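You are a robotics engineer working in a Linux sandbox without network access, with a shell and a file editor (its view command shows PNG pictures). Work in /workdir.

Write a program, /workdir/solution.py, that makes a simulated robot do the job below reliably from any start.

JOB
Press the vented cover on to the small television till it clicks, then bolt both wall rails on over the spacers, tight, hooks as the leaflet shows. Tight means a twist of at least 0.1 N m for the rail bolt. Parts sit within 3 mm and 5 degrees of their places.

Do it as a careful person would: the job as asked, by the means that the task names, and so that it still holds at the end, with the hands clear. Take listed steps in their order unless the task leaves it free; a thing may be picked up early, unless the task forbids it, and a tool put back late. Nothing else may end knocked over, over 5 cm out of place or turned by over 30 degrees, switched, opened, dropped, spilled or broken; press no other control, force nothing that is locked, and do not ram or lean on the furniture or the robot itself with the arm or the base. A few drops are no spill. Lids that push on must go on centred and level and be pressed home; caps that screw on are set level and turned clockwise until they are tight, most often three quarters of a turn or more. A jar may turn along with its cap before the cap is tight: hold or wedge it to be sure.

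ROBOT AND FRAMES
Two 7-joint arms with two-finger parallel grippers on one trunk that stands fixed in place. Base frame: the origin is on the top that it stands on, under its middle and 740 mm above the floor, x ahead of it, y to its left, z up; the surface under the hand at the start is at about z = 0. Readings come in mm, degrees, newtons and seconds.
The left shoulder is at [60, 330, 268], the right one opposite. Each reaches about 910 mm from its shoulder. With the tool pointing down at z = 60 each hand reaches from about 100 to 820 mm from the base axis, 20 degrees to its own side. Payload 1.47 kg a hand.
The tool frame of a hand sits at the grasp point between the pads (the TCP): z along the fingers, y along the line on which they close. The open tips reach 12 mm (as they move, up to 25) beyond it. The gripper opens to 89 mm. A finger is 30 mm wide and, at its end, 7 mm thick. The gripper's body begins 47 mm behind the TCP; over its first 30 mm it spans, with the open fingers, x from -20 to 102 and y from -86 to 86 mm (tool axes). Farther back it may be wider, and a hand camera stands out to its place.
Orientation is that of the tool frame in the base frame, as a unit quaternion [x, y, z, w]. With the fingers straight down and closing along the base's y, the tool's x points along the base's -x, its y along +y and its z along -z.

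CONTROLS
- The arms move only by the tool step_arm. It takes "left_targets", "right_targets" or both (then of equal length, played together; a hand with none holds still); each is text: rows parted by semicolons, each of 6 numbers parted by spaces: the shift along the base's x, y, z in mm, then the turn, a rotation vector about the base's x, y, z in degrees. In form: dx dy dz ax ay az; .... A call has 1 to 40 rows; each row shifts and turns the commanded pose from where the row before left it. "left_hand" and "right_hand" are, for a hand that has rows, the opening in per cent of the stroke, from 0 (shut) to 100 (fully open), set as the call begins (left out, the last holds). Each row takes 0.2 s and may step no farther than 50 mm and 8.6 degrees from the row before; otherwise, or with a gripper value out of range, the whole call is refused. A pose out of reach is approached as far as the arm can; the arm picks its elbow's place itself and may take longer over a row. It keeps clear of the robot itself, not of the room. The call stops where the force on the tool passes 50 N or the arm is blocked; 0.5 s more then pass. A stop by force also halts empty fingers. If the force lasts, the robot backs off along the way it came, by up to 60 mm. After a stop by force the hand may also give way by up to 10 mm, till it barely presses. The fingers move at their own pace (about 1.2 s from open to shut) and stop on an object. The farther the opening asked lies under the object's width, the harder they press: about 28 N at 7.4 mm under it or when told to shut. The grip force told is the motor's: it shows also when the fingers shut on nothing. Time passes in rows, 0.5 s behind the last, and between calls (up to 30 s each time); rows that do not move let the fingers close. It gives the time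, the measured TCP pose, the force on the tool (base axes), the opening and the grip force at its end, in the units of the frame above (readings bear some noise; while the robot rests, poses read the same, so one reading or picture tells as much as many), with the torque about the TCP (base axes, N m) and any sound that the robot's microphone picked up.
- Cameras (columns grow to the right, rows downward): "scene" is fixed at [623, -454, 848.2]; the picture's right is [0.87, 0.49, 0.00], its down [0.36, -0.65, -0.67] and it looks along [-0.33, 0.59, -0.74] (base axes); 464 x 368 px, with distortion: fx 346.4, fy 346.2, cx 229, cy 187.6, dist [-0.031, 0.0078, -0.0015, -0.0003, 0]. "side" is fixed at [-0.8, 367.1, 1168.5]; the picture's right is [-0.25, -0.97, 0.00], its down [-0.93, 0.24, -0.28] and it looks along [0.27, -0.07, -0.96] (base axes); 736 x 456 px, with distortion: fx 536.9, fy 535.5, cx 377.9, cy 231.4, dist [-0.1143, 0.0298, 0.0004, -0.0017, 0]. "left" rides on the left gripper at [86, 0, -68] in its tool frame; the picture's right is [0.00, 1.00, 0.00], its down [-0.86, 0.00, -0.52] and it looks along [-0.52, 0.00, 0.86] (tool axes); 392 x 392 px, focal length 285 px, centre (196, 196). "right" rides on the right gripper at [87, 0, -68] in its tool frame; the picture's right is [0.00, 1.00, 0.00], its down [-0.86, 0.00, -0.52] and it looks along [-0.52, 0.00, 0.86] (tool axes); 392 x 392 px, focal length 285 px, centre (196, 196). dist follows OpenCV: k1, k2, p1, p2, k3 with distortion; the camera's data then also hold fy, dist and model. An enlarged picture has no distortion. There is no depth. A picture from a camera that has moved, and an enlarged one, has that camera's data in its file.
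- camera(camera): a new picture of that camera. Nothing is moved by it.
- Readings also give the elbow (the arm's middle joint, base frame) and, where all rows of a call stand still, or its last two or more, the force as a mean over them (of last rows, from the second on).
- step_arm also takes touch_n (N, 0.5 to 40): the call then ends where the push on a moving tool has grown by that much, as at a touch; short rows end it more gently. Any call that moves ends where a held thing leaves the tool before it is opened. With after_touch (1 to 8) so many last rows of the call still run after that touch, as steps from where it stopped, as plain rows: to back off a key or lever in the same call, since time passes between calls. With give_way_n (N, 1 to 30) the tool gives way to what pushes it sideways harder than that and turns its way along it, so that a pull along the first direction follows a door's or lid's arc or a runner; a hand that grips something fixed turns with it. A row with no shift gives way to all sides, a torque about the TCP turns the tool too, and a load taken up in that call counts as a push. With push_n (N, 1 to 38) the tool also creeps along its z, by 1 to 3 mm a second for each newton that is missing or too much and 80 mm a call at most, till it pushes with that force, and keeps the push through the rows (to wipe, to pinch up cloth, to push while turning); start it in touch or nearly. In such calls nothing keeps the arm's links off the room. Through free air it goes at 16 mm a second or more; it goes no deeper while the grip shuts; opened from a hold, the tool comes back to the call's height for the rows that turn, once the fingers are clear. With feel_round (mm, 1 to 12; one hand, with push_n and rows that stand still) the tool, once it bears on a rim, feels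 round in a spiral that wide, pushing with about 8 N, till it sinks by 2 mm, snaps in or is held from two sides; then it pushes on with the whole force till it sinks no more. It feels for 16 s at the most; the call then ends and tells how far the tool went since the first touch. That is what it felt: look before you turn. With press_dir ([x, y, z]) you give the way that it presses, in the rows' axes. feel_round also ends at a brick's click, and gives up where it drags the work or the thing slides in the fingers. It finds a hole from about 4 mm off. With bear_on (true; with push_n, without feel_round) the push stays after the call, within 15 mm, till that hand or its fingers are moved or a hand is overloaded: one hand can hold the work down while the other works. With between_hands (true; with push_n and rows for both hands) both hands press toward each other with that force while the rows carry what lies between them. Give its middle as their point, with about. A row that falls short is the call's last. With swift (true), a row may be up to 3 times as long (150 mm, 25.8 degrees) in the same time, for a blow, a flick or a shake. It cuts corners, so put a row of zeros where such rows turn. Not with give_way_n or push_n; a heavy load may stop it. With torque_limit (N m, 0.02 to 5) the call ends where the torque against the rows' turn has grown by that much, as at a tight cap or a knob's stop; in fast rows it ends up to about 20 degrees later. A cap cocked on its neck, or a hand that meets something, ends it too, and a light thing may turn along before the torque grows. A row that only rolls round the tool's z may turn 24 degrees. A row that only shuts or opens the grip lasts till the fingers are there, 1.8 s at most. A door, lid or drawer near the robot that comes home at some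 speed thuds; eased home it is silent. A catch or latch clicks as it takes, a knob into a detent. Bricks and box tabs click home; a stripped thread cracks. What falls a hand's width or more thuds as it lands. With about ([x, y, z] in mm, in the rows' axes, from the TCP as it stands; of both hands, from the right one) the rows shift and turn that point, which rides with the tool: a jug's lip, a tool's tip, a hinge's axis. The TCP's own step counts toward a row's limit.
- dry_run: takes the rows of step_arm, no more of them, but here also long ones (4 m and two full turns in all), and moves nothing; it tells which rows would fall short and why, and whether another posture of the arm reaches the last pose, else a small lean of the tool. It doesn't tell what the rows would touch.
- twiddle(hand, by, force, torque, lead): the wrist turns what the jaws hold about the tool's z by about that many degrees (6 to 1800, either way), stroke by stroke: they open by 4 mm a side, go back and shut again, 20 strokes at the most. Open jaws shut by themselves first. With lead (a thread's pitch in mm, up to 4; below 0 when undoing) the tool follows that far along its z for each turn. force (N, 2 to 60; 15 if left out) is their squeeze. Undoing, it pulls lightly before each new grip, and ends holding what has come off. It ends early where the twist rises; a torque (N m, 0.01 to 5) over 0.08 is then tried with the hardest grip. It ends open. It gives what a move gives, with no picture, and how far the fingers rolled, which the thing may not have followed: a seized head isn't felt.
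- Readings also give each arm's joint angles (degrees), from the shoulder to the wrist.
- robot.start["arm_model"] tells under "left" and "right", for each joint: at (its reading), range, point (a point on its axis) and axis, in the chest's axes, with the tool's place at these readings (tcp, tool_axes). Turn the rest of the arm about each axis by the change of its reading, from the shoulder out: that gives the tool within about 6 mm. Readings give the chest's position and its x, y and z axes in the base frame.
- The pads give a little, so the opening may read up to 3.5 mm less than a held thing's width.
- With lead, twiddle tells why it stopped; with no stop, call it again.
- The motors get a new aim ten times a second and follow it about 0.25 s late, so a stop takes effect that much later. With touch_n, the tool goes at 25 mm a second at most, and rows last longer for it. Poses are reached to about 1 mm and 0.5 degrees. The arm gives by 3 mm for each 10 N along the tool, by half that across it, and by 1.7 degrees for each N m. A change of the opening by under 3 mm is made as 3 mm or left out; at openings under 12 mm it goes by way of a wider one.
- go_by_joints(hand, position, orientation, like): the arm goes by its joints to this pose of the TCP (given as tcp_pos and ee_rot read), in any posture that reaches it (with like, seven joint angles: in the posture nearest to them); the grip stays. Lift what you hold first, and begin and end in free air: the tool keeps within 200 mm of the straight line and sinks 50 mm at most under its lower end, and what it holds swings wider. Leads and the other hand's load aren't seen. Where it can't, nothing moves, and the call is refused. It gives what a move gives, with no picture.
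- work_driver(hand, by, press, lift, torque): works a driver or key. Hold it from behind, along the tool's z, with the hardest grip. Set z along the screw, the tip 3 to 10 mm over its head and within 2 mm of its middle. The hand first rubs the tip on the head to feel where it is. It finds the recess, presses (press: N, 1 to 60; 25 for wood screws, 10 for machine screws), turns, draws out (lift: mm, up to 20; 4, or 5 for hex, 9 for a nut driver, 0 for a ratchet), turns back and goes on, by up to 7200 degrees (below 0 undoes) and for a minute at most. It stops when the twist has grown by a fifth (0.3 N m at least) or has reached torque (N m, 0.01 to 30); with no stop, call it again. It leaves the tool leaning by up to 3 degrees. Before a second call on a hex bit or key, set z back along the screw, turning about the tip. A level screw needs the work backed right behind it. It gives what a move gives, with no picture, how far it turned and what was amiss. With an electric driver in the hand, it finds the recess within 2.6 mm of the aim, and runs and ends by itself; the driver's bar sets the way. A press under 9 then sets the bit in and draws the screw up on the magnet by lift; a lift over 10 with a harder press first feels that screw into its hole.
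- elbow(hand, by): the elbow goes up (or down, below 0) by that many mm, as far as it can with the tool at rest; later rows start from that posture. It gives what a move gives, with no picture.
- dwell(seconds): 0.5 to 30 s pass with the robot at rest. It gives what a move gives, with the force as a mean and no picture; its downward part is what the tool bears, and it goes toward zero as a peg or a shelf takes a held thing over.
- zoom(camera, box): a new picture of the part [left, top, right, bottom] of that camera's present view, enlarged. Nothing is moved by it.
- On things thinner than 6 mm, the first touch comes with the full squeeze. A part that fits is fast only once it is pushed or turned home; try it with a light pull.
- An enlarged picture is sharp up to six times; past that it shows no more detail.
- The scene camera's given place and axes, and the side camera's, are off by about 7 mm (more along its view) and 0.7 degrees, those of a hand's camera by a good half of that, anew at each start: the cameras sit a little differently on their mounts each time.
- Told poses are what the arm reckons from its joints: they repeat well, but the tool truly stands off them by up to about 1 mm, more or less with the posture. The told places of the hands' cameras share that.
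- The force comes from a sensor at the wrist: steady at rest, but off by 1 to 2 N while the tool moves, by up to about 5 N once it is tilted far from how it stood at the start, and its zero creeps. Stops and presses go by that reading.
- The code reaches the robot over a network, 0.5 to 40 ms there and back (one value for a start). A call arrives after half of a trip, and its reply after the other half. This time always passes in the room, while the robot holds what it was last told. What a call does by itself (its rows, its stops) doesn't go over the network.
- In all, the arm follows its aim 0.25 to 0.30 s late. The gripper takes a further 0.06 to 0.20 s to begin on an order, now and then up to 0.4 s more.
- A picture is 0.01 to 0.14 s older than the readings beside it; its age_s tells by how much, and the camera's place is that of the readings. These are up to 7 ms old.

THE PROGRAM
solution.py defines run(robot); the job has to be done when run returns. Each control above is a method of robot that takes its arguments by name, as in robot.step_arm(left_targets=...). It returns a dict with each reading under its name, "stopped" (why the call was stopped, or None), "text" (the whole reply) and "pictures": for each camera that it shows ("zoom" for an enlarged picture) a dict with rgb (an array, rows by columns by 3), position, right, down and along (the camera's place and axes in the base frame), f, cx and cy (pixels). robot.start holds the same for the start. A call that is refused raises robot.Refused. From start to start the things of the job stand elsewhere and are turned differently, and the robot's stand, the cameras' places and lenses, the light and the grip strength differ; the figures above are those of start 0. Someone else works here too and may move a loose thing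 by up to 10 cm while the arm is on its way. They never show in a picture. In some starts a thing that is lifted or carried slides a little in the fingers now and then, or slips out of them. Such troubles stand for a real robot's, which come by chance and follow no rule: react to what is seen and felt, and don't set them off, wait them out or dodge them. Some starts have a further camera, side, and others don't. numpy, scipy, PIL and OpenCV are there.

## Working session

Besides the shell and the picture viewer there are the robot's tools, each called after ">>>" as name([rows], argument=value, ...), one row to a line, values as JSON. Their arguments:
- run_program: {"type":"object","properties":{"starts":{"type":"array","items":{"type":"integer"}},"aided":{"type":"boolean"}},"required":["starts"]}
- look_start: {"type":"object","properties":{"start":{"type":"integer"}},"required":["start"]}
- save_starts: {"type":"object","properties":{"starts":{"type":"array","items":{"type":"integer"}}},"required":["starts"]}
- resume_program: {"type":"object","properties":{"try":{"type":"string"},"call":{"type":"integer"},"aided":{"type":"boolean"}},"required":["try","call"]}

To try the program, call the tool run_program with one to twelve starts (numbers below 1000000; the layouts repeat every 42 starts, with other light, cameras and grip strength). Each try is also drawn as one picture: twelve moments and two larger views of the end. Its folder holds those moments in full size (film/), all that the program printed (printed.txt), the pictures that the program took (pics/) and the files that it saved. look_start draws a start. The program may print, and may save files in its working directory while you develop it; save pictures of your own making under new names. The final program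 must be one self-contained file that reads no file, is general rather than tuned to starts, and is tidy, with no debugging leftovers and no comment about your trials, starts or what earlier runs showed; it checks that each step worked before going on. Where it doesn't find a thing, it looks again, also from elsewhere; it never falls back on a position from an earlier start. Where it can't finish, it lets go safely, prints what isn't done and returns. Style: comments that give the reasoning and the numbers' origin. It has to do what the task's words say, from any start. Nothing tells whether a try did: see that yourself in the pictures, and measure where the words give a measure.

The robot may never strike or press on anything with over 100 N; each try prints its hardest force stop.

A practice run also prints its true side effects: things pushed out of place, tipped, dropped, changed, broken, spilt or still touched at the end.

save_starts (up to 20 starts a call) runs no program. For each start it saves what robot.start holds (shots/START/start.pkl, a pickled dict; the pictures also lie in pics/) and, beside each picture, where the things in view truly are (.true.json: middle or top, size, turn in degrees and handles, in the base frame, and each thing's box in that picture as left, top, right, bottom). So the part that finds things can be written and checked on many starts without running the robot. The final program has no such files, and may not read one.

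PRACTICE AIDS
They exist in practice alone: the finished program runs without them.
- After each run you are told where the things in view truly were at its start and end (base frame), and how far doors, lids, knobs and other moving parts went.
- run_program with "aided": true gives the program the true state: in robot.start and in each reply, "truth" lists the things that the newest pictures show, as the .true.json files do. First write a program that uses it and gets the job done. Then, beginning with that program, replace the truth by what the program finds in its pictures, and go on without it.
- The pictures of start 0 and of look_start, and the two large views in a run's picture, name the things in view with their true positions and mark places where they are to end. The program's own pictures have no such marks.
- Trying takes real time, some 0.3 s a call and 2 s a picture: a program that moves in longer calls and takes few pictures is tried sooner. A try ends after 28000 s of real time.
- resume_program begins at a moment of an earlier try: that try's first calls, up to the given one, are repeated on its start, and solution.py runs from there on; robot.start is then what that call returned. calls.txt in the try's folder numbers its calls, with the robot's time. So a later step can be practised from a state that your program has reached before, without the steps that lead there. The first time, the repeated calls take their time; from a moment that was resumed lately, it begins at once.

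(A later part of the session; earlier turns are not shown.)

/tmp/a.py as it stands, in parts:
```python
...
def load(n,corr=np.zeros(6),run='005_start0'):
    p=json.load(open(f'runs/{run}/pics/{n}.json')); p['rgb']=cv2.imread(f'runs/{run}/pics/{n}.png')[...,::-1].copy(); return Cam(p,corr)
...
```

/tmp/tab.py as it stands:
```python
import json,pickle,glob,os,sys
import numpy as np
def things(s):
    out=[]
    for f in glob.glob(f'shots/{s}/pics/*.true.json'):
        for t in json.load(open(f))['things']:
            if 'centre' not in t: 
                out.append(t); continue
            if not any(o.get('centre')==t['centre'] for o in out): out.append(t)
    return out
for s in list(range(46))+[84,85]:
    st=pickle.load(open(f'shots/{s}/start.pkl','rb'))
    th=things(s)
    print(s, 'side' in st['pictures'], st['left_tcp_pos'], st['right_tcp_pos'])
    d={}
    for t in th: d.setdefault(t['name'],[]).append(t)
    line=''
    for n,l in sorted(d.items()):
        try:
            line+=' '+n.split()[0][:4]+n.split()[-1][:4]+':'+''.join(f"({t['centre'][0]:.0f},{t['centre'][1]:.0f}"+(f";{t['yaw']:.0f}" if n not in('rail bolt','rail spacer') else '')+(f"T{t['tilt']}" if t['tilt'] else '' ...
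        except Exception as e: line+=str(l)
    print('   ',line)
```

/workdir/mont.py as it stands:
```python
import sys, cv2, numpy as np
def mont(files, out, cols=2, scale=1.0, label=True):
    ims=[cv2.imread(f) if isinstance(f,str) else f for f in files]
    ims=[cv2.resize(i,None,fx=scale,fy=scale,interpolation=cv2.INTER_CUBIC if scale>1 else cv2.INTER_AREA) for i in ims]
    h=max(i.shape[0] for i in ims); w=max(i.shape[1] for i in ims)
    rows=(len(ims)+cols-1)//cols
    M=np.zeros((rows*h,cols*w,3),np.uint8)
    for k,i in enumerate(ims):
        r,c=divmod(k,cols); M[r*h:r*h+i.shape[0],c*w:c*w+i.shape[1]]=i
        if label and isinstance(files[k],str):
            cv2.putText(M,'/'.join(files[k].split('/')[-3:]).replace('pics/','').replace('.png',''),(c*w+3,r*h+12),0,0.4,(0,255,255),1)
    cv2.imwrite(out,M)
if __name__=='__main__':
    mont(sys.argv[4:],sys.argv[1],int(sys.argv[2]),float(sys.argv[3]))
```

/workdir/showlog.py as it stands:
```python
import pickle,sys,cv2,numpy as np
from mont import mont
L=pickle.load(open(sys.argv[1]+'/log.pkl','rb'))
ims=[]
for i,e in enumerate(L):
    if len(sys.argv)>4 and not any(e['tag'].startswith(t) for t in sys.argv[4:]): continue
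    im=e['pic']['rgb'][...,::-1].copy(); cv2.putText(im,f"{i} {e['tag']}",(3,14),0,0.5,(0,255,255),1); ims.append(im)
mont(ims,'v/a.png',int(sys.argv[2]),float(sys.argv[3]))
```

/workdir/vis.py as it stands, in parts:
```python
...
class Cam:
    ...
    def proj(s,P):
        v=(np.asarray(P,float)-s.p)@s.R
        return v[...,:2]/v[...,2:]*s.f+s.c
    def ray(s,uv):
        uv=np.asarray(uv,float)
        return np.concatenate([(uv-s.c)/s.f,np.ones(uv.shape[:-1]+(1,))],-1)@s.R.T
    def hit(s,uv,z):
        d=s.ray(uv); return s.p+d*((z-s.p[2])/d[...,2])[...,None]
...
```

```bash
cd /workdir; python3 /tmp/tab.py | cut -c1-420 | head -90
```

```text
0 True [377.6, 517.4, 308.4] [388.6, 50.3, 292.3]
     crosscre:(544,583;-82) elecscre:(620,-105;-119) leafleaf:(631,210;-90) railbolt:(227,-310)(169,4)(477,-190)(152,-133) railspac:(448,501)(109,399)(419,715)(370,727) shorrail:(330,-80;-88)(283,-153;-103) smaltele:(357,210;-90) toolbloc:(621,-106;-119) ventcove:(309,559;98)
1 True [393.3, 448.4, 316.9] [389.5, 38.4, 322.5]
     crosscre:(535,579;-86) elecscre:(525,-151;-112)[{'name': 'electric cross screwdriver shaft', 'centre': [525.0, -151.0, 55.0], 'moves': 'turns', 'axis': [-0.01, 0.0, 1.0], 'pivot': [526.0, -151.0, 6.0], 'now': 0.0, 'shut_open': [0.0, 360.0]}] leafleaf:(631,210;-90) railbolt:(107,67) railspac:(364,669)(539,448)(485,637)(127,443) shorrail:(210,-85;-88)(318,-145;92) smaltele:(357,210;-90) toolbloc:(526,-151;-112) ve
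2 True [68.3, 730.7, 308.0] [387.2, 53.0, 287.5]
     coincoin:(170,992;-90) elecscre:(507,-171;-106) jobcard:(-20,1032;0) railbolt:(378,-326)(328,-291)(335,-323)(141,-68) railspac:(406,657)(353,520)(403,579)(440,556) shorrail:(315,-86;-88)(327,-164;90) smaltele:(357,210;-90) ventcove:(198,562;117)[{'name': 'way bar (green end pushed in: it drives in; red: o', 'centre': [503.0, -170.0, 108.0], 'moves': 'slides', 'axis': [-0.96, 0.27, -0.01], 'now': 5.0, 'shut_open'
3 True [542.0, 13.4, 287.8] [120.9, -725.9, 259.4]
     crosscre:(523,169;-105) leafleaf:(631,-190;-90) railbolt:(165,-531)(410,-601)(460,-608) railspac:(438,248)(379,316)(543,353) shorrail:(316,-484;-87)(357,-546;86) smaltele:(357,-190;-90) ventcove:(192,155;18)
4 True [374.0, 520.3, 316.1] [462.0, 23.3, 282.7]
     elecscre:(564,-123;-104)[{'name': 'electric cross screwdriver shaft', 'centre': [565.0, -123.0, 55.0], 'moves': 'turns', 'axis': [-0.01, 0.0, 1.0], 'pivot': [566.0, -123.0, 6.0], 'now': 0.0, 'shut_open': [0.0, 360.0]}] leafleaf:(631,210;-90) railbolt:(503,-295)(95,-72)(93,-201)(538,-251) railspac:(379,564)(374,701)(426,675)(335,486) shorrail:(264,-61;-90)(349,-154;94) toolbloc:(566,-123;-104) ventcove:(201,567;-
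5 True [349.5, 528.7, 363.8] [462.5, 11.9, 301.0]
     elecscre:(429,-122;-63)[{'name': 'electric cross screwdriver shaft', 'centre': [430.0, -121.0, 55.0], 'moves': 'turns', 'axis': [-0.01, 0.0, 1.0], 'pivot': [430.0, -121.0, 6.0], 'now': 0.0, 'shut_open': [0.0, 360.0]}] leafleaf:(631,210;-90) railbolt:(366,-271)(340,-165)(274,-139)(305,-128) railspac:(387,661)(472,513)(328,728)(406,504) shorrail:(63,-154;9)(146,83;15) toolbloc:(430,-121;-63) ventcove:(266,601;-99)
6 True [398.8, 501.6, 264.5] [457.6, 68.8, 273.7]
     crosscre:(575,459;-68) elecscre:(538,-242;-65) leafleaf:(631,110;-90) railbolt:(209,-399)(364,-243)(397,-285)(129,-49) railspac:(342,402)(433,428)(196,388)(127,269) shorrail:(302,-189;-92)(432,-412;-71) smaltele:(357,110;-90) toolbloc:(539,-241;-65) ventcove:(274,550;-62)
7 True [398.5, 470.2, 324.5] [390.3, 28.4, 340.0]
     crosscre:(566,552;-94) elecscre:(522,-132;-60)[{'name': 'electric cross screwdriver shaft', 'centre': [523.0, -131.0, 55.0], 'moves': 'turns', 'axis': [-0.01, 0.0, 1.0], 'pivot': [523.0, -131.0, 6.0], 'now': 0.0, 'shut_open': [0.0, 360.0]}] railbolt:(527,-238)(162,-106)(322,-304) railspac:(308,701)(390,476)(400,595)(458,568) shorrail:(306,-89;-91)(332,-154;98) smaltele:(357,210;-90) toolbloc:(523,-131;-60) ventc
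8 True [446.0, 457.3, 268.1] [496.8, -30.1, 322.1]
     crosscre:(590,479;-86) elecscre:(528,-199;-119)[{'name': 'electric cross screwdriver shaft', 'centre': [528.0, -199.0, 55.0], 'moves': 'turns', 'axis': [-0.01, 0.0, 1.0], 'pivot': [529.0, -200.0, 6.0], 'now': 0.0, 'shut_open': [0.0, 360.0]}] leafleaf:(627,123;-89) railbolt:(411,-176)(419,-239)(438,-313)(117,-155) railspac:(525,398)(469,482)(342,379)(372,527) shorrail:(266,-215;-103)(415,-399;71) ventcove:(164,54
9 True [398.2, 316.4, 300.7] [452.2, -98.4, 258.4]
     elecscre:(511,-334;-99) leafleaf:(631,10;-90) railbolt:(209,-276)(152,-248)(426,-410)(403,-289) railspac:(376,498)(484,488)(415,525)(508,430) shorrail:(219,-482;60)(279,-357;88) smaltele:(357,10;-90) toolbloc:(512,-334;-99) ventcove:(229,422;-69)[{'name': 'way bar (green end pushed in: it drives in; red: o', 'centre': [507.0, -333.0, 108.0], 'moves': 'slides', 'axis': [-0.99, 0.16, -0.01], 'now': 5.0, 'shut_open
10 True [379.8, 316.9, 335.5] [462.8, 7.6, 328.0]
     elecscre:(555,-205;-106)[{'name': 'electric cross screwdriver shaft', 'centre': [556.0, -205.0, 55.0], 'moves': 'turns', 'axis': [-0.01, 0.0, 1.0], 'pivot': [556.0, -205.0, 6.0], 'now': 0.0, 'shut_open': [0.0, 360.0]}] leafleaf:(631,110;-90) railbolt:(447,-294)(478,-360)(146,-219)(84,-100) railspac:(464,583)(401,553)(454,484)(336,624) shorrail:(359,-184;-93)(289,-254;81) smaltele:(357,110;-90) ventcove:(244,469;
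11 True [333.0, 511.0, 363.8] [461.6, 22.6, 321.1]
     crosscre:(496,602;-72) elecscre:(581,-121;-95)[{'name': 'electric cross screwdriver shaft', 'centre': [582.0, -121.0, 55.0], 'moves': 'turns', 'axis': [-0.01, 0.0, 1.0], 'pivot': [582.0, -122.0, 6.0], 'now': 0.0, 'shut_open': [0.0, 360.0]}] leafleaf:(628,193;-91) railbolt:(103,-242)(492,-345) railspac:(274,758)(331,729)(398,535)(556,754) shorrail:(377,-101;-96)(101,-98;1) smaltele:(357,210;-90) toolbloc:(582,-12
12 True [445.5, 426.6, 255.8] [516.4, -71.8, 360.1]
     crosscre:(534,494;-83) elecscre:(509,-221;-95) leafleaf:(631,110;-90) railbolt:(433,-240) railspac:(461,411)(448,492)(412,514) shorrail:(322,-173;-88)(300,-259;86) smaltele:(357,110;-90) toolbloc:(510,-221;-95) ventcove:(293,471;-174)[{'name': 'way bar (green end pushed in: it drives in; red: o', 'centre': [504.0, -220.0, 108.0], 'moves': 'slides', 'axis': [-1.0, 0.09, -0.01], 'now': 5.0, 'shut_open': [-5.0, 5.0
13 True [462.4, 11.5, 357.2] [229.1, -693.5, 312.6]
     crosscre:(547,159;-81) elecscre:(555,-490;-75) leafleaf:(631,-190;-90) railbolt:(427,-528)(479,-484)(481,-565)(470,-605) railspac:(435,286)(181,79)(415,94)(301,88) shorrail:(332,-477;-89)(80,-507;-167) smaltele:(357,-190;-90) ventcove:(280,246;-128)[{'name': 'way bar (green end pushed in: it drives in; red: o', 'centre': [551.0, -492.0, 108.0], 'moves': 'slides', 'axis': [-0.97, -0.26, -0.01], 'now': 5.0, 'shut_
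14 True [388.6, 536.4, 362.0] [388.4, 49.4, 340.3]
     crosscre:(538,463;-100) elecscre:(468,-214;-85) leafleaf:(581,110;-90) railbolt:(109,-125)(281,-250)(158,-265)(187,-270) railspac:(431,581)(424,435)(456,673)(60,224) shorrail:(310,-187;-91)(385,-360;106) smaltele:(307,110;-90) ventcove:(210,524;-107)[{'name': 'way bar (green end pushed in: it drives in; red: o', 'centre': [463.0, -214.0, 108.0], 'moves': 'slides', 'axis': [-1.0, -0.08, -0.01], 'now': 5.0, 'shut_
15 True [414.5, 206.5, 299.3] [458.2, -66.5, 260.5]
     elecscre:(506,-269;-57) leafleaf:(631,43;-90) railbolt:(184,-448)(431,-435)(488,-376)(176,-329) railspac:(526,466)(366,309)(467,433)(531,369) shorrail:(191,-223;84)(321,-292;91) smaltele:(357,60;-90) toolbloc:(507,-268;-57) ventcove:(310,420;-87)[{'name': 'way bar (green end pushed in: it drives in; red: o', 'centre': [502.0, -271.0, 108.0], 'moves': 'slides', 'axis': [-0.84, -0.54, -0.01], 'now': 5.0, 'shut_ope
16 True [467.2, 467.8, 327.5] [461.7, -27.3, 316.2]
     elecscre:(494,-210;-77)[{'name': 'electric cross screwdriver shaft', 'centre': [494.0, -210.0, 55.0], 'moves': 'turns', 'axis': [-0.01, 0.0, 1.0], 'pivot': [495.0, -210.0, 6.0], 'now': 0.0, 'shut_open': [0.0, 360.0]}] leafleaf:(631,110;-90) railbolt:(421,-197)(263,-392)(86,-181)(203,-210) railspac:(524,516)(458,665)(449,439)(491,473) shorrail:(292,-157;89)(330,-248;89) toolbloc:(495,-210;-77) ventcove:(217,483;1
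17 True [402.3, 228.9, 303.0] [430.4, -172.4, 295.8]
     elecscre:(551,-241;-65)[{'name': 'electric cross screwdriver shaft', 'centre': [552.0, -241.0, 55.0], 'moves': 'turns', 'axis': [-0.01, 0.0, 1.0], 'pivot': [552.0, -241.0, 6.0], 'now': 0.0, 'shut_open': [0.0, 360.0]}] railbolt:(537,-345)(405,-433)(111,-73)(191,-424) railspac:(333,323)(420,531)(471,397)(245,328) shorrail:(279,-228;-87)(287,-300;94) smaltele:(357,60;-90) toolbloc:(552,-241;-65) ventcove:(171,480;1
18 True [458.8, 62.4, 233.9] [381.6, -260.8, 299.3]
     crosscre:(551,241;-76) elecscre:(550,-442;-94) leafleaf:(631,-90;-90) railbolt:(431,-384)(413,-450)(337,-400)(538,-532) railspac:(480,278)(153,-14)(483,343)(469,232) shorrail:(118,-546;56)(154,-161;-161) smaltele:(357,-90;-90) ventcove:(269,366;105)[{'name': 'way bar (green end pushed in: it drives in; red: o', 'centre': [546.0, -442.0, 108.0], 'moves': 'slides', 'axis': [-1.0, 0.07, -0.01], 'now': 5.0, 'shut_op
19 True [368.0, 281.3, 319.4] [455.2, -81.7, 273.1]
     elecscre:(553,-252;-101)[{'name': 'electric cross screwdriver shaft', 'centre': [554.0, -252.0, 55.0], 'moves': 'turns', 'axis': [-0.01, 0.0, 1.0], 'pivot': [554.0, -252.0, 6.0], 'now': 0.0, 'shut_open': [0.0, 360.0]}] leafleaf:(631,110;-90) railbolt:(278,-356)(436,-333)(120,-185)(415,-373) railspac:(413,524)(405,562)(303,396)(360,426) shorrail:(254,-181;-88)(380,-244;92) toolbloc:(554,-252;-101) ventcove:(242,5
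20 True [369.4, 129.6, 316.0] [241.9, -686.3, 263.7]
     leafleaf:(631,10;-90) railbolt:(108,-494)(178,-469)(202,-435)(344,-478) railspac:(422,323)(461,321)(362,410)(493,454) shorrail:(349,-290;-91)(325,-355;82) smaltele:(357,10;-90) ventcove:(216,385;-91)
21 True [68.3, 730.5, 299.0] [454.2, 87.2, 290.0]
     coincoin:(120,1002;-90)(170,992;-90) elecscre:(607,-89;-57) leafleaf:(631,210;-90) railbolt:(485,-150)(283,-97)(223,-283)(398,-305) railspac:(367,647)(356,568)(350,700)(251,490) shorrail:(148,-167;163)(432,-137;7) ventcove:(181,627;23)[{'name': 'way bar (green end pushed in: it drives in; red: o', 'centre': [603.0, -92.0, 108.0], 'moves': 'slides', 'axis': [-0.84, -0.55, -0.01], 'now': 5.0, 'shut_open': [-5.0, 5
22 True [68.7, 730.6, 294.2] [461.9, 30.0, 281.3]
     coincoin:(170,992;-90) elecscre:(558,-136;-72)[{'name': 'electric cross screwdriver shaft', 'centre': [559.0, -135.0, 55.0], 'moves': 'turns', 'axis': [-0.01, 0.0, 1.0], 'pivot': [559.0, -135.0, 6.0], 'now': 0.0, 'shut_open': [0.0, 360.0], 'box': [128, 203, 132, 213]}] leafleaf:(631,210;-90) railbolt:(100,-37)(180,-75)(129,42) railspac:(381,578)(449,606)(138,476)(476,484) shorrail:(311,-70;-87)(332,-141;86) tool
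23 True [68.9, 730.5, 360.5] [385.5, 68.0, 302.2]
     elecscre:(531,-126;-121)[{'name': 'electric cross screwdriver shaft', 'centre': [531.0, -126.0, 55.0], 'moves': 'turns', 'axis': [-0.01, 0.0, 1.0], 'pivot': [532.0, -126.0, 6.0], 'now': 0.0, 'shut_open': [0.0, 360.0], 'box': [541, 264, 548, 279]}] leafleaf:(631,210;-90) railbolt:(173,-73)(58,-49)(122,-146)(440,-118) railspac:(365,583)(355,499)(304,490)(134,268) shorrail:(421,-252;-3)(265,-293;73) smaltele:(357,2
24 True [186.0, 710.2, 363.6] [454.9, 85.9, 294.5]
     coincoin:(120,942;-90) elecscre:(506,-166;-112) leafleaf:(581,160;-90) railbolt:(101,-122)(97,-188)(272,-352)(197,-323) railspac:(388,563)(289,717)(382,485)(384,432) shorrail:(285,-134;-88)(270,-205;87) smaltele:(307,160;-90) ventcove:(143,500;93)[{'name': 'way bar (green end pushed in: it drives in; red: o', 'centre': [502.0, -165.0, 108.0], 'moves': 'slides', 'axis': [-0.93, 0.37, -0.01], 'now': 5.0, 'shut_ope
25 True [462.1, -16.9, 302.2] [86.2, -729.7, 260.4]
     crosscre:(502,224;-88) leafleaf:(581,-140;-90) railbolt:(462,-571)(210,-645) railspac:(404,398)(362,335)(424,219)(397,142) shorrail:(68,-595;-72)(285,-474;-91) smaltele:(307,-140;-90) ventcove:(241,215;-79)
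26 True [366.1, 139.0, 339.9] [371.6, -123.8, 336.9]
     elecscre:(604,-311;-67)[{'name': 'electric cross screwdriver shaft', 'centre': [605.0, -311.0, 55.0], 'moves': 'turns', 'axis': [-0.01, 0.0, 1.0], 'pivot': [605.0, -311.0, 6.0], 'now': 0.0, 'shut_open': [0.0, 360.0]}] leafleaf:(623,17;-90) railbolt:(228,-454)(319,-508)(181,-409)(287,-370) railspac:(433,377)(448,279)(474,483)(93,121) shorrail:(295,-286;-84)(451,-467;28) smaltele:(357,10;-90) ventcove:(294,391;-93
27 True [408.2, 347.1, 311.8] [462.9, -6.7, 335.9]
     crosscre:(537,504;-97) elecscre:(550,-249;-92) leafleaf:(631,110;-90) railbolt:(313,-243)(484,-232)(281,-183)(520,-160) railspac:(364,415)(311,419)(176,304)(465,462) shorrail:(151,-209;-103)(296,-405;118) smaltele:(357,110;-90) ventcove:(239,542;-175)[{'name': 'way bar (green end pushed in: it drives in; red: o', 'centre': [545.0, -249.0, 108.0], 'moves': 'slides', 'axis': [-1.0, 0.03, -0.01], 'now': 5.0, 'shut_
28 True [470.6, 406.4, 273.6] [461.0, 37.0, 267.9]
     crosscre:(559,489;-91) elecscre:(556,-246;-89) leafleaf:(631,110;-90) railbolt:(445,-206)(361,-216)(278,-169)(410,-198) railspac:(607,555)(490,463)(97,205)(402,378) shorrail:(96,-19;-178)(255,-260;92) smaltele:(357,110;-90) ventcove:(207,498;37)[{'name': 'way bar (green end pushed in: it drives in; red: o', 'centre': [551.0, -246.0, 108.0], 'moves': 'slides', 'axis': [-1.0, -0.02, -0.01], 'now': 5.0, 'shut_open'
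29 True [392.5, 479.0, 291.8] [386.6, 62.7, 284.2]
     crosscre:(529,498;-85) elecscre:(494,-151;-91) leafleaf:(581,160;-90) railbolt:(401,-204)(100,57)(75,-227)(402,-261) railspac:(295,497)(479,673)(249,439)(265,543) shorrail:(180,-118;-99)(262,-192;91) smaltele:(307,160;-90) ventcove:(106,528;-175)[{'name': 'way bar (green end pushed in: it drives in; red: o', 'centre': [489.0, -151.0, 108.0], 'moves': 'slides', 'axis': [-1.0, 0.01, -0.01], 'now': 5.0, 'shut_open'
30 True [358.6, 531.1, 347.4] [385.8, 67.6, 339.2]
     crosscre:(552,576;-60) elecscre:(477,-190;-57)[{'name': 'electric cross screwdriver shaft', 'centre': [477.0, -190.0, 55.0], 'moves': 'turns', 'axis': [-0.01, 0.0, 1.0], 'pivot': [478.0, -189.0, 6.0], 'now': 0.0, 'shut_open': [0.0, 360.0]}] leafleaf:(631,210;-90) railbolt:(268,-299)(422,-67)(342,-150) railspac:(419,634)(406,731)(415,488)(435,541) shorrail:(296,-86;-89)(126,-153;-160) smaltele:(357,210;-90) ventc
31 True [381.2, 515.0, 327.1] [387.8, 52.9, 319.4]
     crosscre:(538,562;-77) elecscre:(606,-121;-102) leafleaf:(631,210;-90) railbolt:(178,-149)(157,-57)(394,-143) railspac:(419,725)(350,602)(360,562)(371,518) shorrail:(364,-92;-88)(429,-309;65) smaltele:(357,210;-90) toolbloc:(607,-121;-102) ventcove:(175,580;-4)
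32 True [420.1, 193.1, 312.4] [360.6, -151.3, 359.4]
     crosscre:(538,396;-77) elecscre:(508,-355;-73) leafleaf:(625,22;-90) railbolt:(295,-476)(188,-278)(325,-471)(171,-474) railspac:(367,527)(284,522)(139,236)(418,346) shorrail:(333,-267;-89)(299,-352;89) smaltele:(357,10;-90) ventcove:(300,361;-87)[{'name': 'way bar (green end pushed in: it drives in; red: o', 'centre': [503.0, -357.0, 108.0], 'moves': 'slides', 'axis': [-0.96, -0.29, -0.01], 'now': 5.0, 'shut_ope
33 True [389.9, -39.0, 307.3] [329.4, -509.1, 363.8]
     crosscre:(525,206;-83) elecscre:(581,-516;-74)[{'name': 'electric cross screwdriver shaft', 'centre': [582.0, -515.0, 55.0], 'moves': 'turns', 'axis': [-0.01, 0.0, 1.0], 'pivot': [582.0, -515.0, 6.0], 'now': 0.0, 'shut_open': [0.0, 360.0]}] leafleaf:(628,-218;-91) railbolt:(518,-659)(394,-671) railspac:(447,201)(415,109)(401,267) shorrail:(311,-480;101)(336,-562;89) smaltele:(357,-190;-90) toolbloc:(582,-515;-74
34 True [402.8, 498.7, 278.0] [462.3, 8.0, 337.9]
     crosscre:(499,491;-84) elecscre:(549,-208;-101)[{'name': 'electric cross screwdriver shaft', 'centre': [549.0, -208.0, 55.0], 'moves': 'turns', 'axis': [-0.01, 0.0, 1.0], 'pivot': [550.0, -208.0, 6.0], 'now': 0.0, 'shut_open': [0.0, 360.0]}] leafleaf:(631,110;-90) railspac:(391,642)(560,369)(443,478) shorrail:(296,-180;-91)(396,-417;89) smaltele:(357,110;-90) toolbloc:(550,-208;-101) ventcove:(213,469;-163)[{'na
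35 True [186.4, 709.9, 342.3] [463.1, 6.8, 312.9]
     elecscre:(463,-132;-99) leafleaf:(631,210;-90) railbolt:(327,-279)(372,-132)(455,-213)(374,-289) railspac:(456,676)(475,765)(420,488)(465,499) shorrail:(184,-167;-69)(140,110;-168) smaltele:(357,210;-90) toolbloc:(464,-132;-99) ventcove:(286,599;-156)[{'name': 'way bar (green end pushed in: it drives in; red: o', 'centre': [459.0, -131.0, 108.0], 'moves': 'slides', 'axis': [-0.99, 0.16, -0.01], 'now': 5.0, 'shut
36 True [462.8, 8.4, 297.6] [124.9, -725.2, 308.9]
     crosscre:(549,146;-63) leafleaf:(631,-190;-90) railbolt:(82,-593)(226,-648)(155,-432)(422,-535) railspac:(466,368)(154,51)(451,320)(437,197) shorrail:(315,-488;-88)(269,-554;90) smaltele:(357,-190;-90) ventcove:(270,226;-50)
37 True [374.0, 448.9, 332.9] [390.4, 28.3, 338.7]
     crosscre:(500,595;-75) elecscre:(496,-159;-97)[{'name': 'electric cross screwdriver shaft', 'centre': [497.0, -159.0, 55.0], 'moves': 'turns', 'axis': [-0.01, 0.0, 1.0], 'pivot': [497.0, -159.0, 6.0], 'now': 0.0, 'shut_open': [0.0, 360.0]}] leafleaf:(631,210;-90) railspac:(382,603)(365,526)(480,468) shorrail:(328,-78;-84)(324,-145;89) smaltele:(357,210;-90) toolbloc:(497,-159;-97) ventcove:(182,577;-160)[{'name'
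38 True [460.1, -46.2, 233.7] [68.9, -730.7, 354.4]
     crosscre:(598,175;-90) leafleaf:(627,-189;-91) railbolt:(458,-479)(435,-645)(464,-680)(249,-547) railspac:(497,126)(294,164)(413,159)(122,-72) shorrail:(330,-480;-88)(50,-574;0) smaltele:(357,-190;-90) ventcove:(171,169;-83)
39 True [68.7, 730.2, 293.5] [389.7, 39.2, 338.5]
     coincoin:(170,992;-90) elecscre:(554,-115;-93) jobcard:(-20,1032;0) railbolt:(386,-253)(467,-173)(239,-311)(322,-160) railspac:(405,725)(134,396)(540,465)(427,600) shorrail:(310,-74;-87)(79,-186;-43) smaltele:(357,210;-90) ventcove:(198,593;19)[{'name': 'way bar (green end pushed in: it drives in; red: o', 'centre': [549.0, -115.0, 108.0], 'moves': 'slides', 'axis': [-1.0, 0.05, -0.01], 'now': 5.0, 'shut_open': 
40 True [68.4, 730.2, 306.6] [387.6, 55.1, 343.9]
     coincoin:(120,1002;-90)(170,992;-90) elecscre:(553,-132;-130) jobcard:(-20,1032;0) leafleaf:(630,197;-89) railbolt:(456,-52)(99,-93) railspac:(411,766)(427,726)(358,567)(377,664) shorrail:(231,-81;86)(299,-147;87) smaltele:(357,210;-90) ventcove:(208,577;160)[{'name': 'way bar (green end pushed in: it drives in; red: o', 'centre': [550.0, -129.0, 108.0], 'moves': 'slides', 'axis': [-0.77, 0.64, -0.01], 'now': 5.
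41 True [68.6, 730.7, 345.2] [390.1, 31.6, 355.7]
     elecscre:(515,-97;-87)[{'name': 'electric cross screwdriver shaft', 'centre': [516.0, -97.0, 55.0], 'moves': 'turns', 'axis': [-0.01, 0.0, 1.0], 'pivot': [516.0, -97.0, 6.0], 'now': 0.0, 'shut_open': [0.0, 360.0]}] railbolt:(125,19)(457,-193)(355,-50)(377,-348) railspac:(358,692)(372,606)(418,511)(177,437) shorrail:(91,-193;52)(348,-120;79) smaltele:(357,210;-90) toolbloc:(516,-97;-87) ventcove:(208,641;52)[{'na
42 True [68.6, 730.0, 292.6] [534.4, 0.5, 264.5]
     coincoin:(170,992;-90) elecscre:(620,-105;-119) jobcard:(-20,1032;0) leafleaf:(631,210;-90) railbolt:(227,-310)(169,4)(477,-190)(152,-133) railspac:(448,501)(419,715)(370,727) shorrail:(330,-80;-88)(283,-153;-103) toolbloc:(621,-106;-119) ventcove:(309,559;98)[{'name': 'way bar (green end pushed in: it drives in; red: o', 'centre': [616.0, -103.0, 108.0], 'moves': 'slides', 'axis': [-0.87, 0.49, -0.01], 'now': 5
43 True [68.9, 730.3, 273.4] [460.7, 41.8, 269.6]
     elecscre:(525,-151;-112)[{'name': 'electric cross screwdriver shaft', 'centre': [525.0, -151.0, 55.0], 'moves': 'turns', 'axis': [-0.01, 0.0, 1.0], 'pivot': [526.0, -151.0, 6.0], 'now': 0.0, 'shut_open': [0.0, 360.0]}] leafleaf:(631,210;-90) railbolt:(107,67)(105,14) railspac:(365,669)(539,448)(485,637)(127,443) shorrail:(210,-85;-88)(318,-145;92) smaltele:(357,210;-90) toolbloc:(526,-151;-112) ventcove:(206,605
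44 True [68.2, 730.5, 254.5] [386.7, 60.7, 329.6]
     coincoin:(120,1002;-90)(170,992;-90) elecscre:(507,-171;-106) leafleaf:(631,210;-90) railbolt:(328,-291)(335,-323)(141,-68) railspac:(406,657)(353,520)(403,579)(440,556) shorrail:(315,-86;-88)(327,-164;90) smaltele:(357,210;-90) ventcove:(198,562;117)[{'name': 'way bar (green end pushed in: it drives in; red: o', 'centre': [503.0, -170.0, 108.0], 'moves': 'slides', 'axis': [-0.96, 0.27, -0.01], 'now': 5.0, 'shut
```

View /workdir/start0/pics/000_side.png

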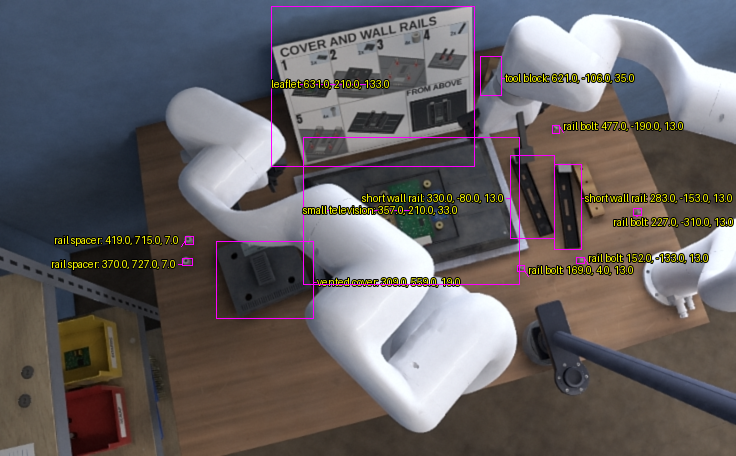

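```bash
cd /workdir; python3 showlog.py runs/012_start0 4 1.0
```

```text
(no output)
```

View /workdir/v/a.png

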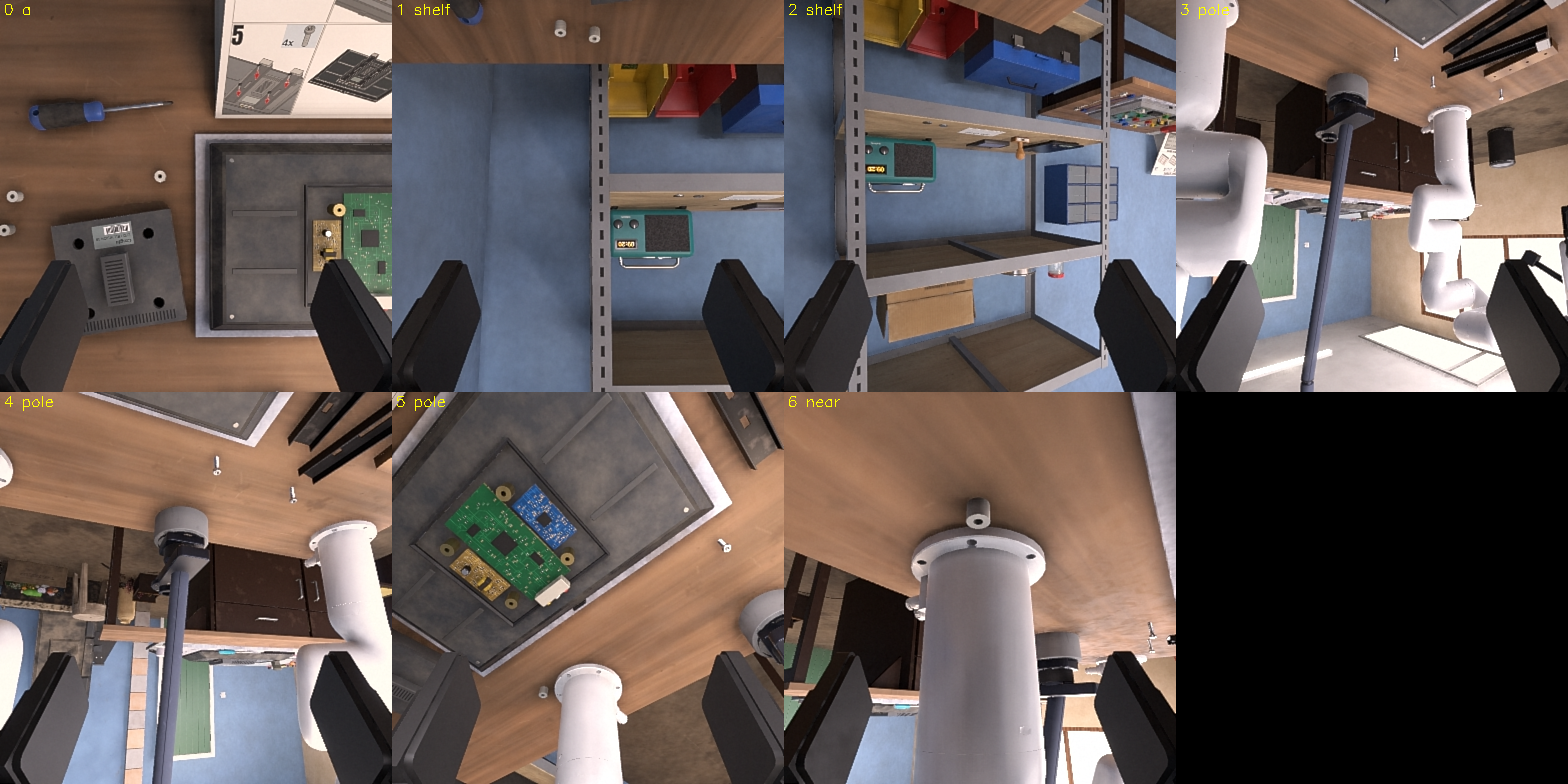

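```bash
cd /workdir; cat > /tmp/tri.py <<'E'
import pickle,numpy as np,sys
sys.path.insert(0,'/workdir')
from vis import Cam
L=pickle.load(open('runs/012_start0/log.pkl','rb'))
C=[Cam(e['pic'],np.array([-1.62,-2.35,4.48,-0.27,0.28,0.42])) for e in L]
def tri(obs):
    A=np.zeros((3,3));b=np.zeros(3)
    for i,uv in obs:
        d=C[i].ray(np.array(uv,float));d/=np.linalg.norm(d);M=np.eye(3)-np.outer(d,d);A+=M;b+=M@C[i].p
    P=np.linalg.solve(A,b);return P.round(0),[ (C[i].proj(P)-uv).round(1) for i,uv in obs]
# radio display, shelf board corner
print('radio',tri([(1,(625-392,244)),(2,(876-784,170))]))
print('board@post',tri([(1,(610-392,175)),(2,(866-784,93))]))
print('board2@post',tri([(1,(610-392,386)),(2,(866-784,278))]))
print('table left edge',C[1].hit(np.array([[10,64.],[380,64]]),0))
for y in (860,880,900):
  for i,uv in [(2,(1105-784,135)),(2,(1105-784,245)),(2,(857-784,93)),(2,(857-784,278))]:
    d=C[i].ray(np.array(uv,float));print(y,(C[i].p+d*(y-C[i].p[1])/d[1]).round(0),end=' ')
  print()
print('pole foot',tri([(3,(1347-1176,75)),(4,(182,508-392))]))
print('pole root',tri([(3,(1347-1176,125)),(4,(178,575-392))]))
for i,uv in [(3,(1308-1176,388)),(4,(168,780-392)),(3,(1330-1176,230)),(4,(173,680-392))]:
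    d=C[i].ray(np.array(uv,float));print((C[i].p+d*(0-C[i].p[1])/d[1]).round(0),C[i].p.round(0),d.round(2))
E
python3 /tmp/tri.py; python3 - <<'E'
import pickle
st=pickle.load(open('/workdir/shots/0/start.pkl','rb'))
print({k:(v if k not in('pictures','text') else '...') for k,v in st.items()})
print(st['text'][:3000])
E
```

```text
radio (array([ 264., 1186.,  327.]), [array([1. , 0.5]), array([-1. , -0.5])])
board@post (array([328., 928., 178.]), [array([0.7, 0.5]), array([-0.7, -0.6])])
board2@post (array([336., 919., 579.]), [array([1.1, 0.6]), array([-1.1, -0.3])])
table left edge [[703.07616219 812.17006743   0.        ]
 [ 45.16865325 815.35428328   0.        ]]
860 [-390.  860.  216.] 860 [-393.  860.  574.] 860 [354. 860. 203.] 860 [359. 860. 560.] 
880 [-418.  880.  210.] 880 [-421.  880.  581.] 880 [351. 880. 197.] 880 [357. 880. 565.] 
900 [-446.  900.  204.] 900 [-449.  900.  587.] 900 [349. 900. 190.] 900 [354. 900. 571.] 
pole foot (array([  4.,   1., -21.]), [array([ 0.2, -0.9]), array([-0.1,  1.1])])
pole root (array([ 19.,  11., 118.]), [array([0. , 0.7]), array([-0.1, -1. ])])
[-156.    0.  735.] [529. 368. 375.] [-0.98 -0.53  0.52]
[-53.   0. 437.] [449. 138. 293.] [-1.13 -0.31  0.32]
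[-65.   0. 353.] [529. 368. 375.] [-0.86 -0.54 -0.03]
[-36.   0. 288.] [449. 138. 293.] [-1.01 -0.29 -0.01]
{'stopped': None, 'text': '...', 'time': 0.0, 'left_tcp_pos': [377.6, 517.4, 308.4], 'left_ee_rot': [0.0, 1.0, -0.001, 0.0], 'left_ft_force': [0.0, 0.0, 0.0], 'left_wrist_torque': [0.0, 0.0, 0.0], 'left_opening': 88.8, 'left_finger_force': 0.1, 'left_joint angles': [-45.2, -22.0, 12.1, 124.9, 4.7, 76.7, 145.1], 'left_elbow': [24.1, 278.0, 559.0], 'right_tcp_pos': [388.6, 50.3, 292.3], 'right_ee_rot': [0.0, 1.0, 0.001, 0.001], 'right_ft_force': [0.0, 0.0, 0.0], 'right_wrist_torque': [0.0, 0.0, 0.0], 'right_opening': 88.8, 'right_finger_force': 0.1, 'right_joint angles': [44.7, 4.5, 4.7, 101.1, -0.4, 74.3, -130.5], 'right_elbow': [110.0, -274.0, 556.0], 'chest position': [-0.0, 0.0, 268.0], 'chest axes': [[1.0, -0.0002, 0.0], [0.0002, 1.0, 0.0], [0.0, 0.0, 1.0]], 'pictures': '...', 'arm_model': {'left': {'at': [-45.16, -21.97, 12.13, 124.9, 4.66, 76.75, 145.05], 'range': [[-175.0, 175.0], [-116.0, 118.0], [-175.0, 175.0], [-3.0, 181.0], [-175.0, 175.0], [-95.0, 178.0], [-175.0, 175.0]], 'point': [[60.0, 330.0, 0.0], [60.0, 330.0, 0.0], [-17.3, 252.3, 271.8], [24.1, 278.2, 291.0], [315.4, 474.3, 287.1], [315.4, 474.3, 287.1], [377.6, 517.7, 190.0]], 'axis': [[0.0, 0.0, -1.0], [-0.7091, 0.7052, 0.0], [0.2639, 0.2653, -0.9274], [-0.5558, 0.8276, 0.0786], [-0.7975, -0.5575, 0.2306], [-0.5731, 0.8195, -0.0005], [0.0008, 0.0012, 1.0]], 'slides': [False, False, False, False, False, False, False], 'tcp': [377.5, 517.5, 40.2], 'tool_axes': [[-1.0, -0.0002, 0.0008], [-0.0002, 1.0, -0.0012], [-0.0008, -0.0012, -1.0]]}, 'right': {'at': [44.71, 4.47, 4.69, 101.08, -0.43, 74.31, -130.51], 'range': [[-175.0, 175.0], [-116.0, 118.0], [-175.0, 175.0], [-3.0, 181.0], [-175.0, 175.0],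 [-95.0, 178.0], [-175.0, 175.0]], 'point': [[60.0, -330.0, 0.0], [60.0, -330.0, 0.0], [76.2, -313.9, 292.1], [110.3, -274.2, 288.1], [338.5, -7.8, 271.0], [338.5, -7.8, 271.0], [388.1, 50.1, 174.2]], 'axis': [[0.0, 0.0, 1.0], [-0.7035, 0.7107, 0.0], [0.0554, 0.0549, 0.997], [-0.7591, 0.6509, 0.0064], [0.6258, 0.7325, -0.2679], [-0.7605, 0.6494, -0.0008], [0.0023, 0.0014, -1.0]], 'slides': [False, False, False, False, False, False, False], 'tcp': [388.5, 50.3, 24.4], 'tool_axes': [[-1.0, -0.0002, -0.0023], [-0.0002, 1.0, 0.0014], [0.0023, 0.0014, -1.0]]}}}
time: 0.0
left_tcp_pos: [377.6, 517.4, 308.4]
left_ee_rot: [0.0, 1.0, -0.001, 0.0]
left_ft_force: [0.0, 0.0, 0.0]
left_wrist_torque: [0.0, 0.0, 0.0]
left_opening: 88.8
left_finger_force: 0.1
left_joint angles: [-45.2, -22.0, 12.1, 124.9, 4.7, 76.7, 145.1]
left_elbow: [24.1, 278.0, 559.0]
right_tcp_pos: [388.6, 50.3, 292.3]
right_ee_rot: [0.0, 1.0, 0.001, 0.001]
right_ft_force: [0.0, 0.0, 0.0]
right_wrist_torque: [0.0, 0.0, 0.0]
right_opening: 88.8
right_finger_force: 0.1
right_joint angles: [44.7, 4.5, 4.7, 101.1, -0.4, 74.3, -130.5]
right_elbow: [110.0, -274.0, 556.0]
chest position: [-0.0, 0.0, 268.0]
chest axes: [[1.0, -0.0002, 0.0], [0.0002, 1.0, 0.0], [0.0, 0.0, 1.0]]
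```

```bash
cd /workdir; python3 mont.py v/a.png 3 0.75 shots/3/pics/*side.png shots/13/pics/*side.png shots/25/pics/*side.png shots/3/pics/*scene.png shots/36/pics/*scene.png shots/38/pics/*scene.png shots/33/pics/*side.png shots/18/pics/*side.png shots/2/pics/*side.png
```

```text
(no output)
```

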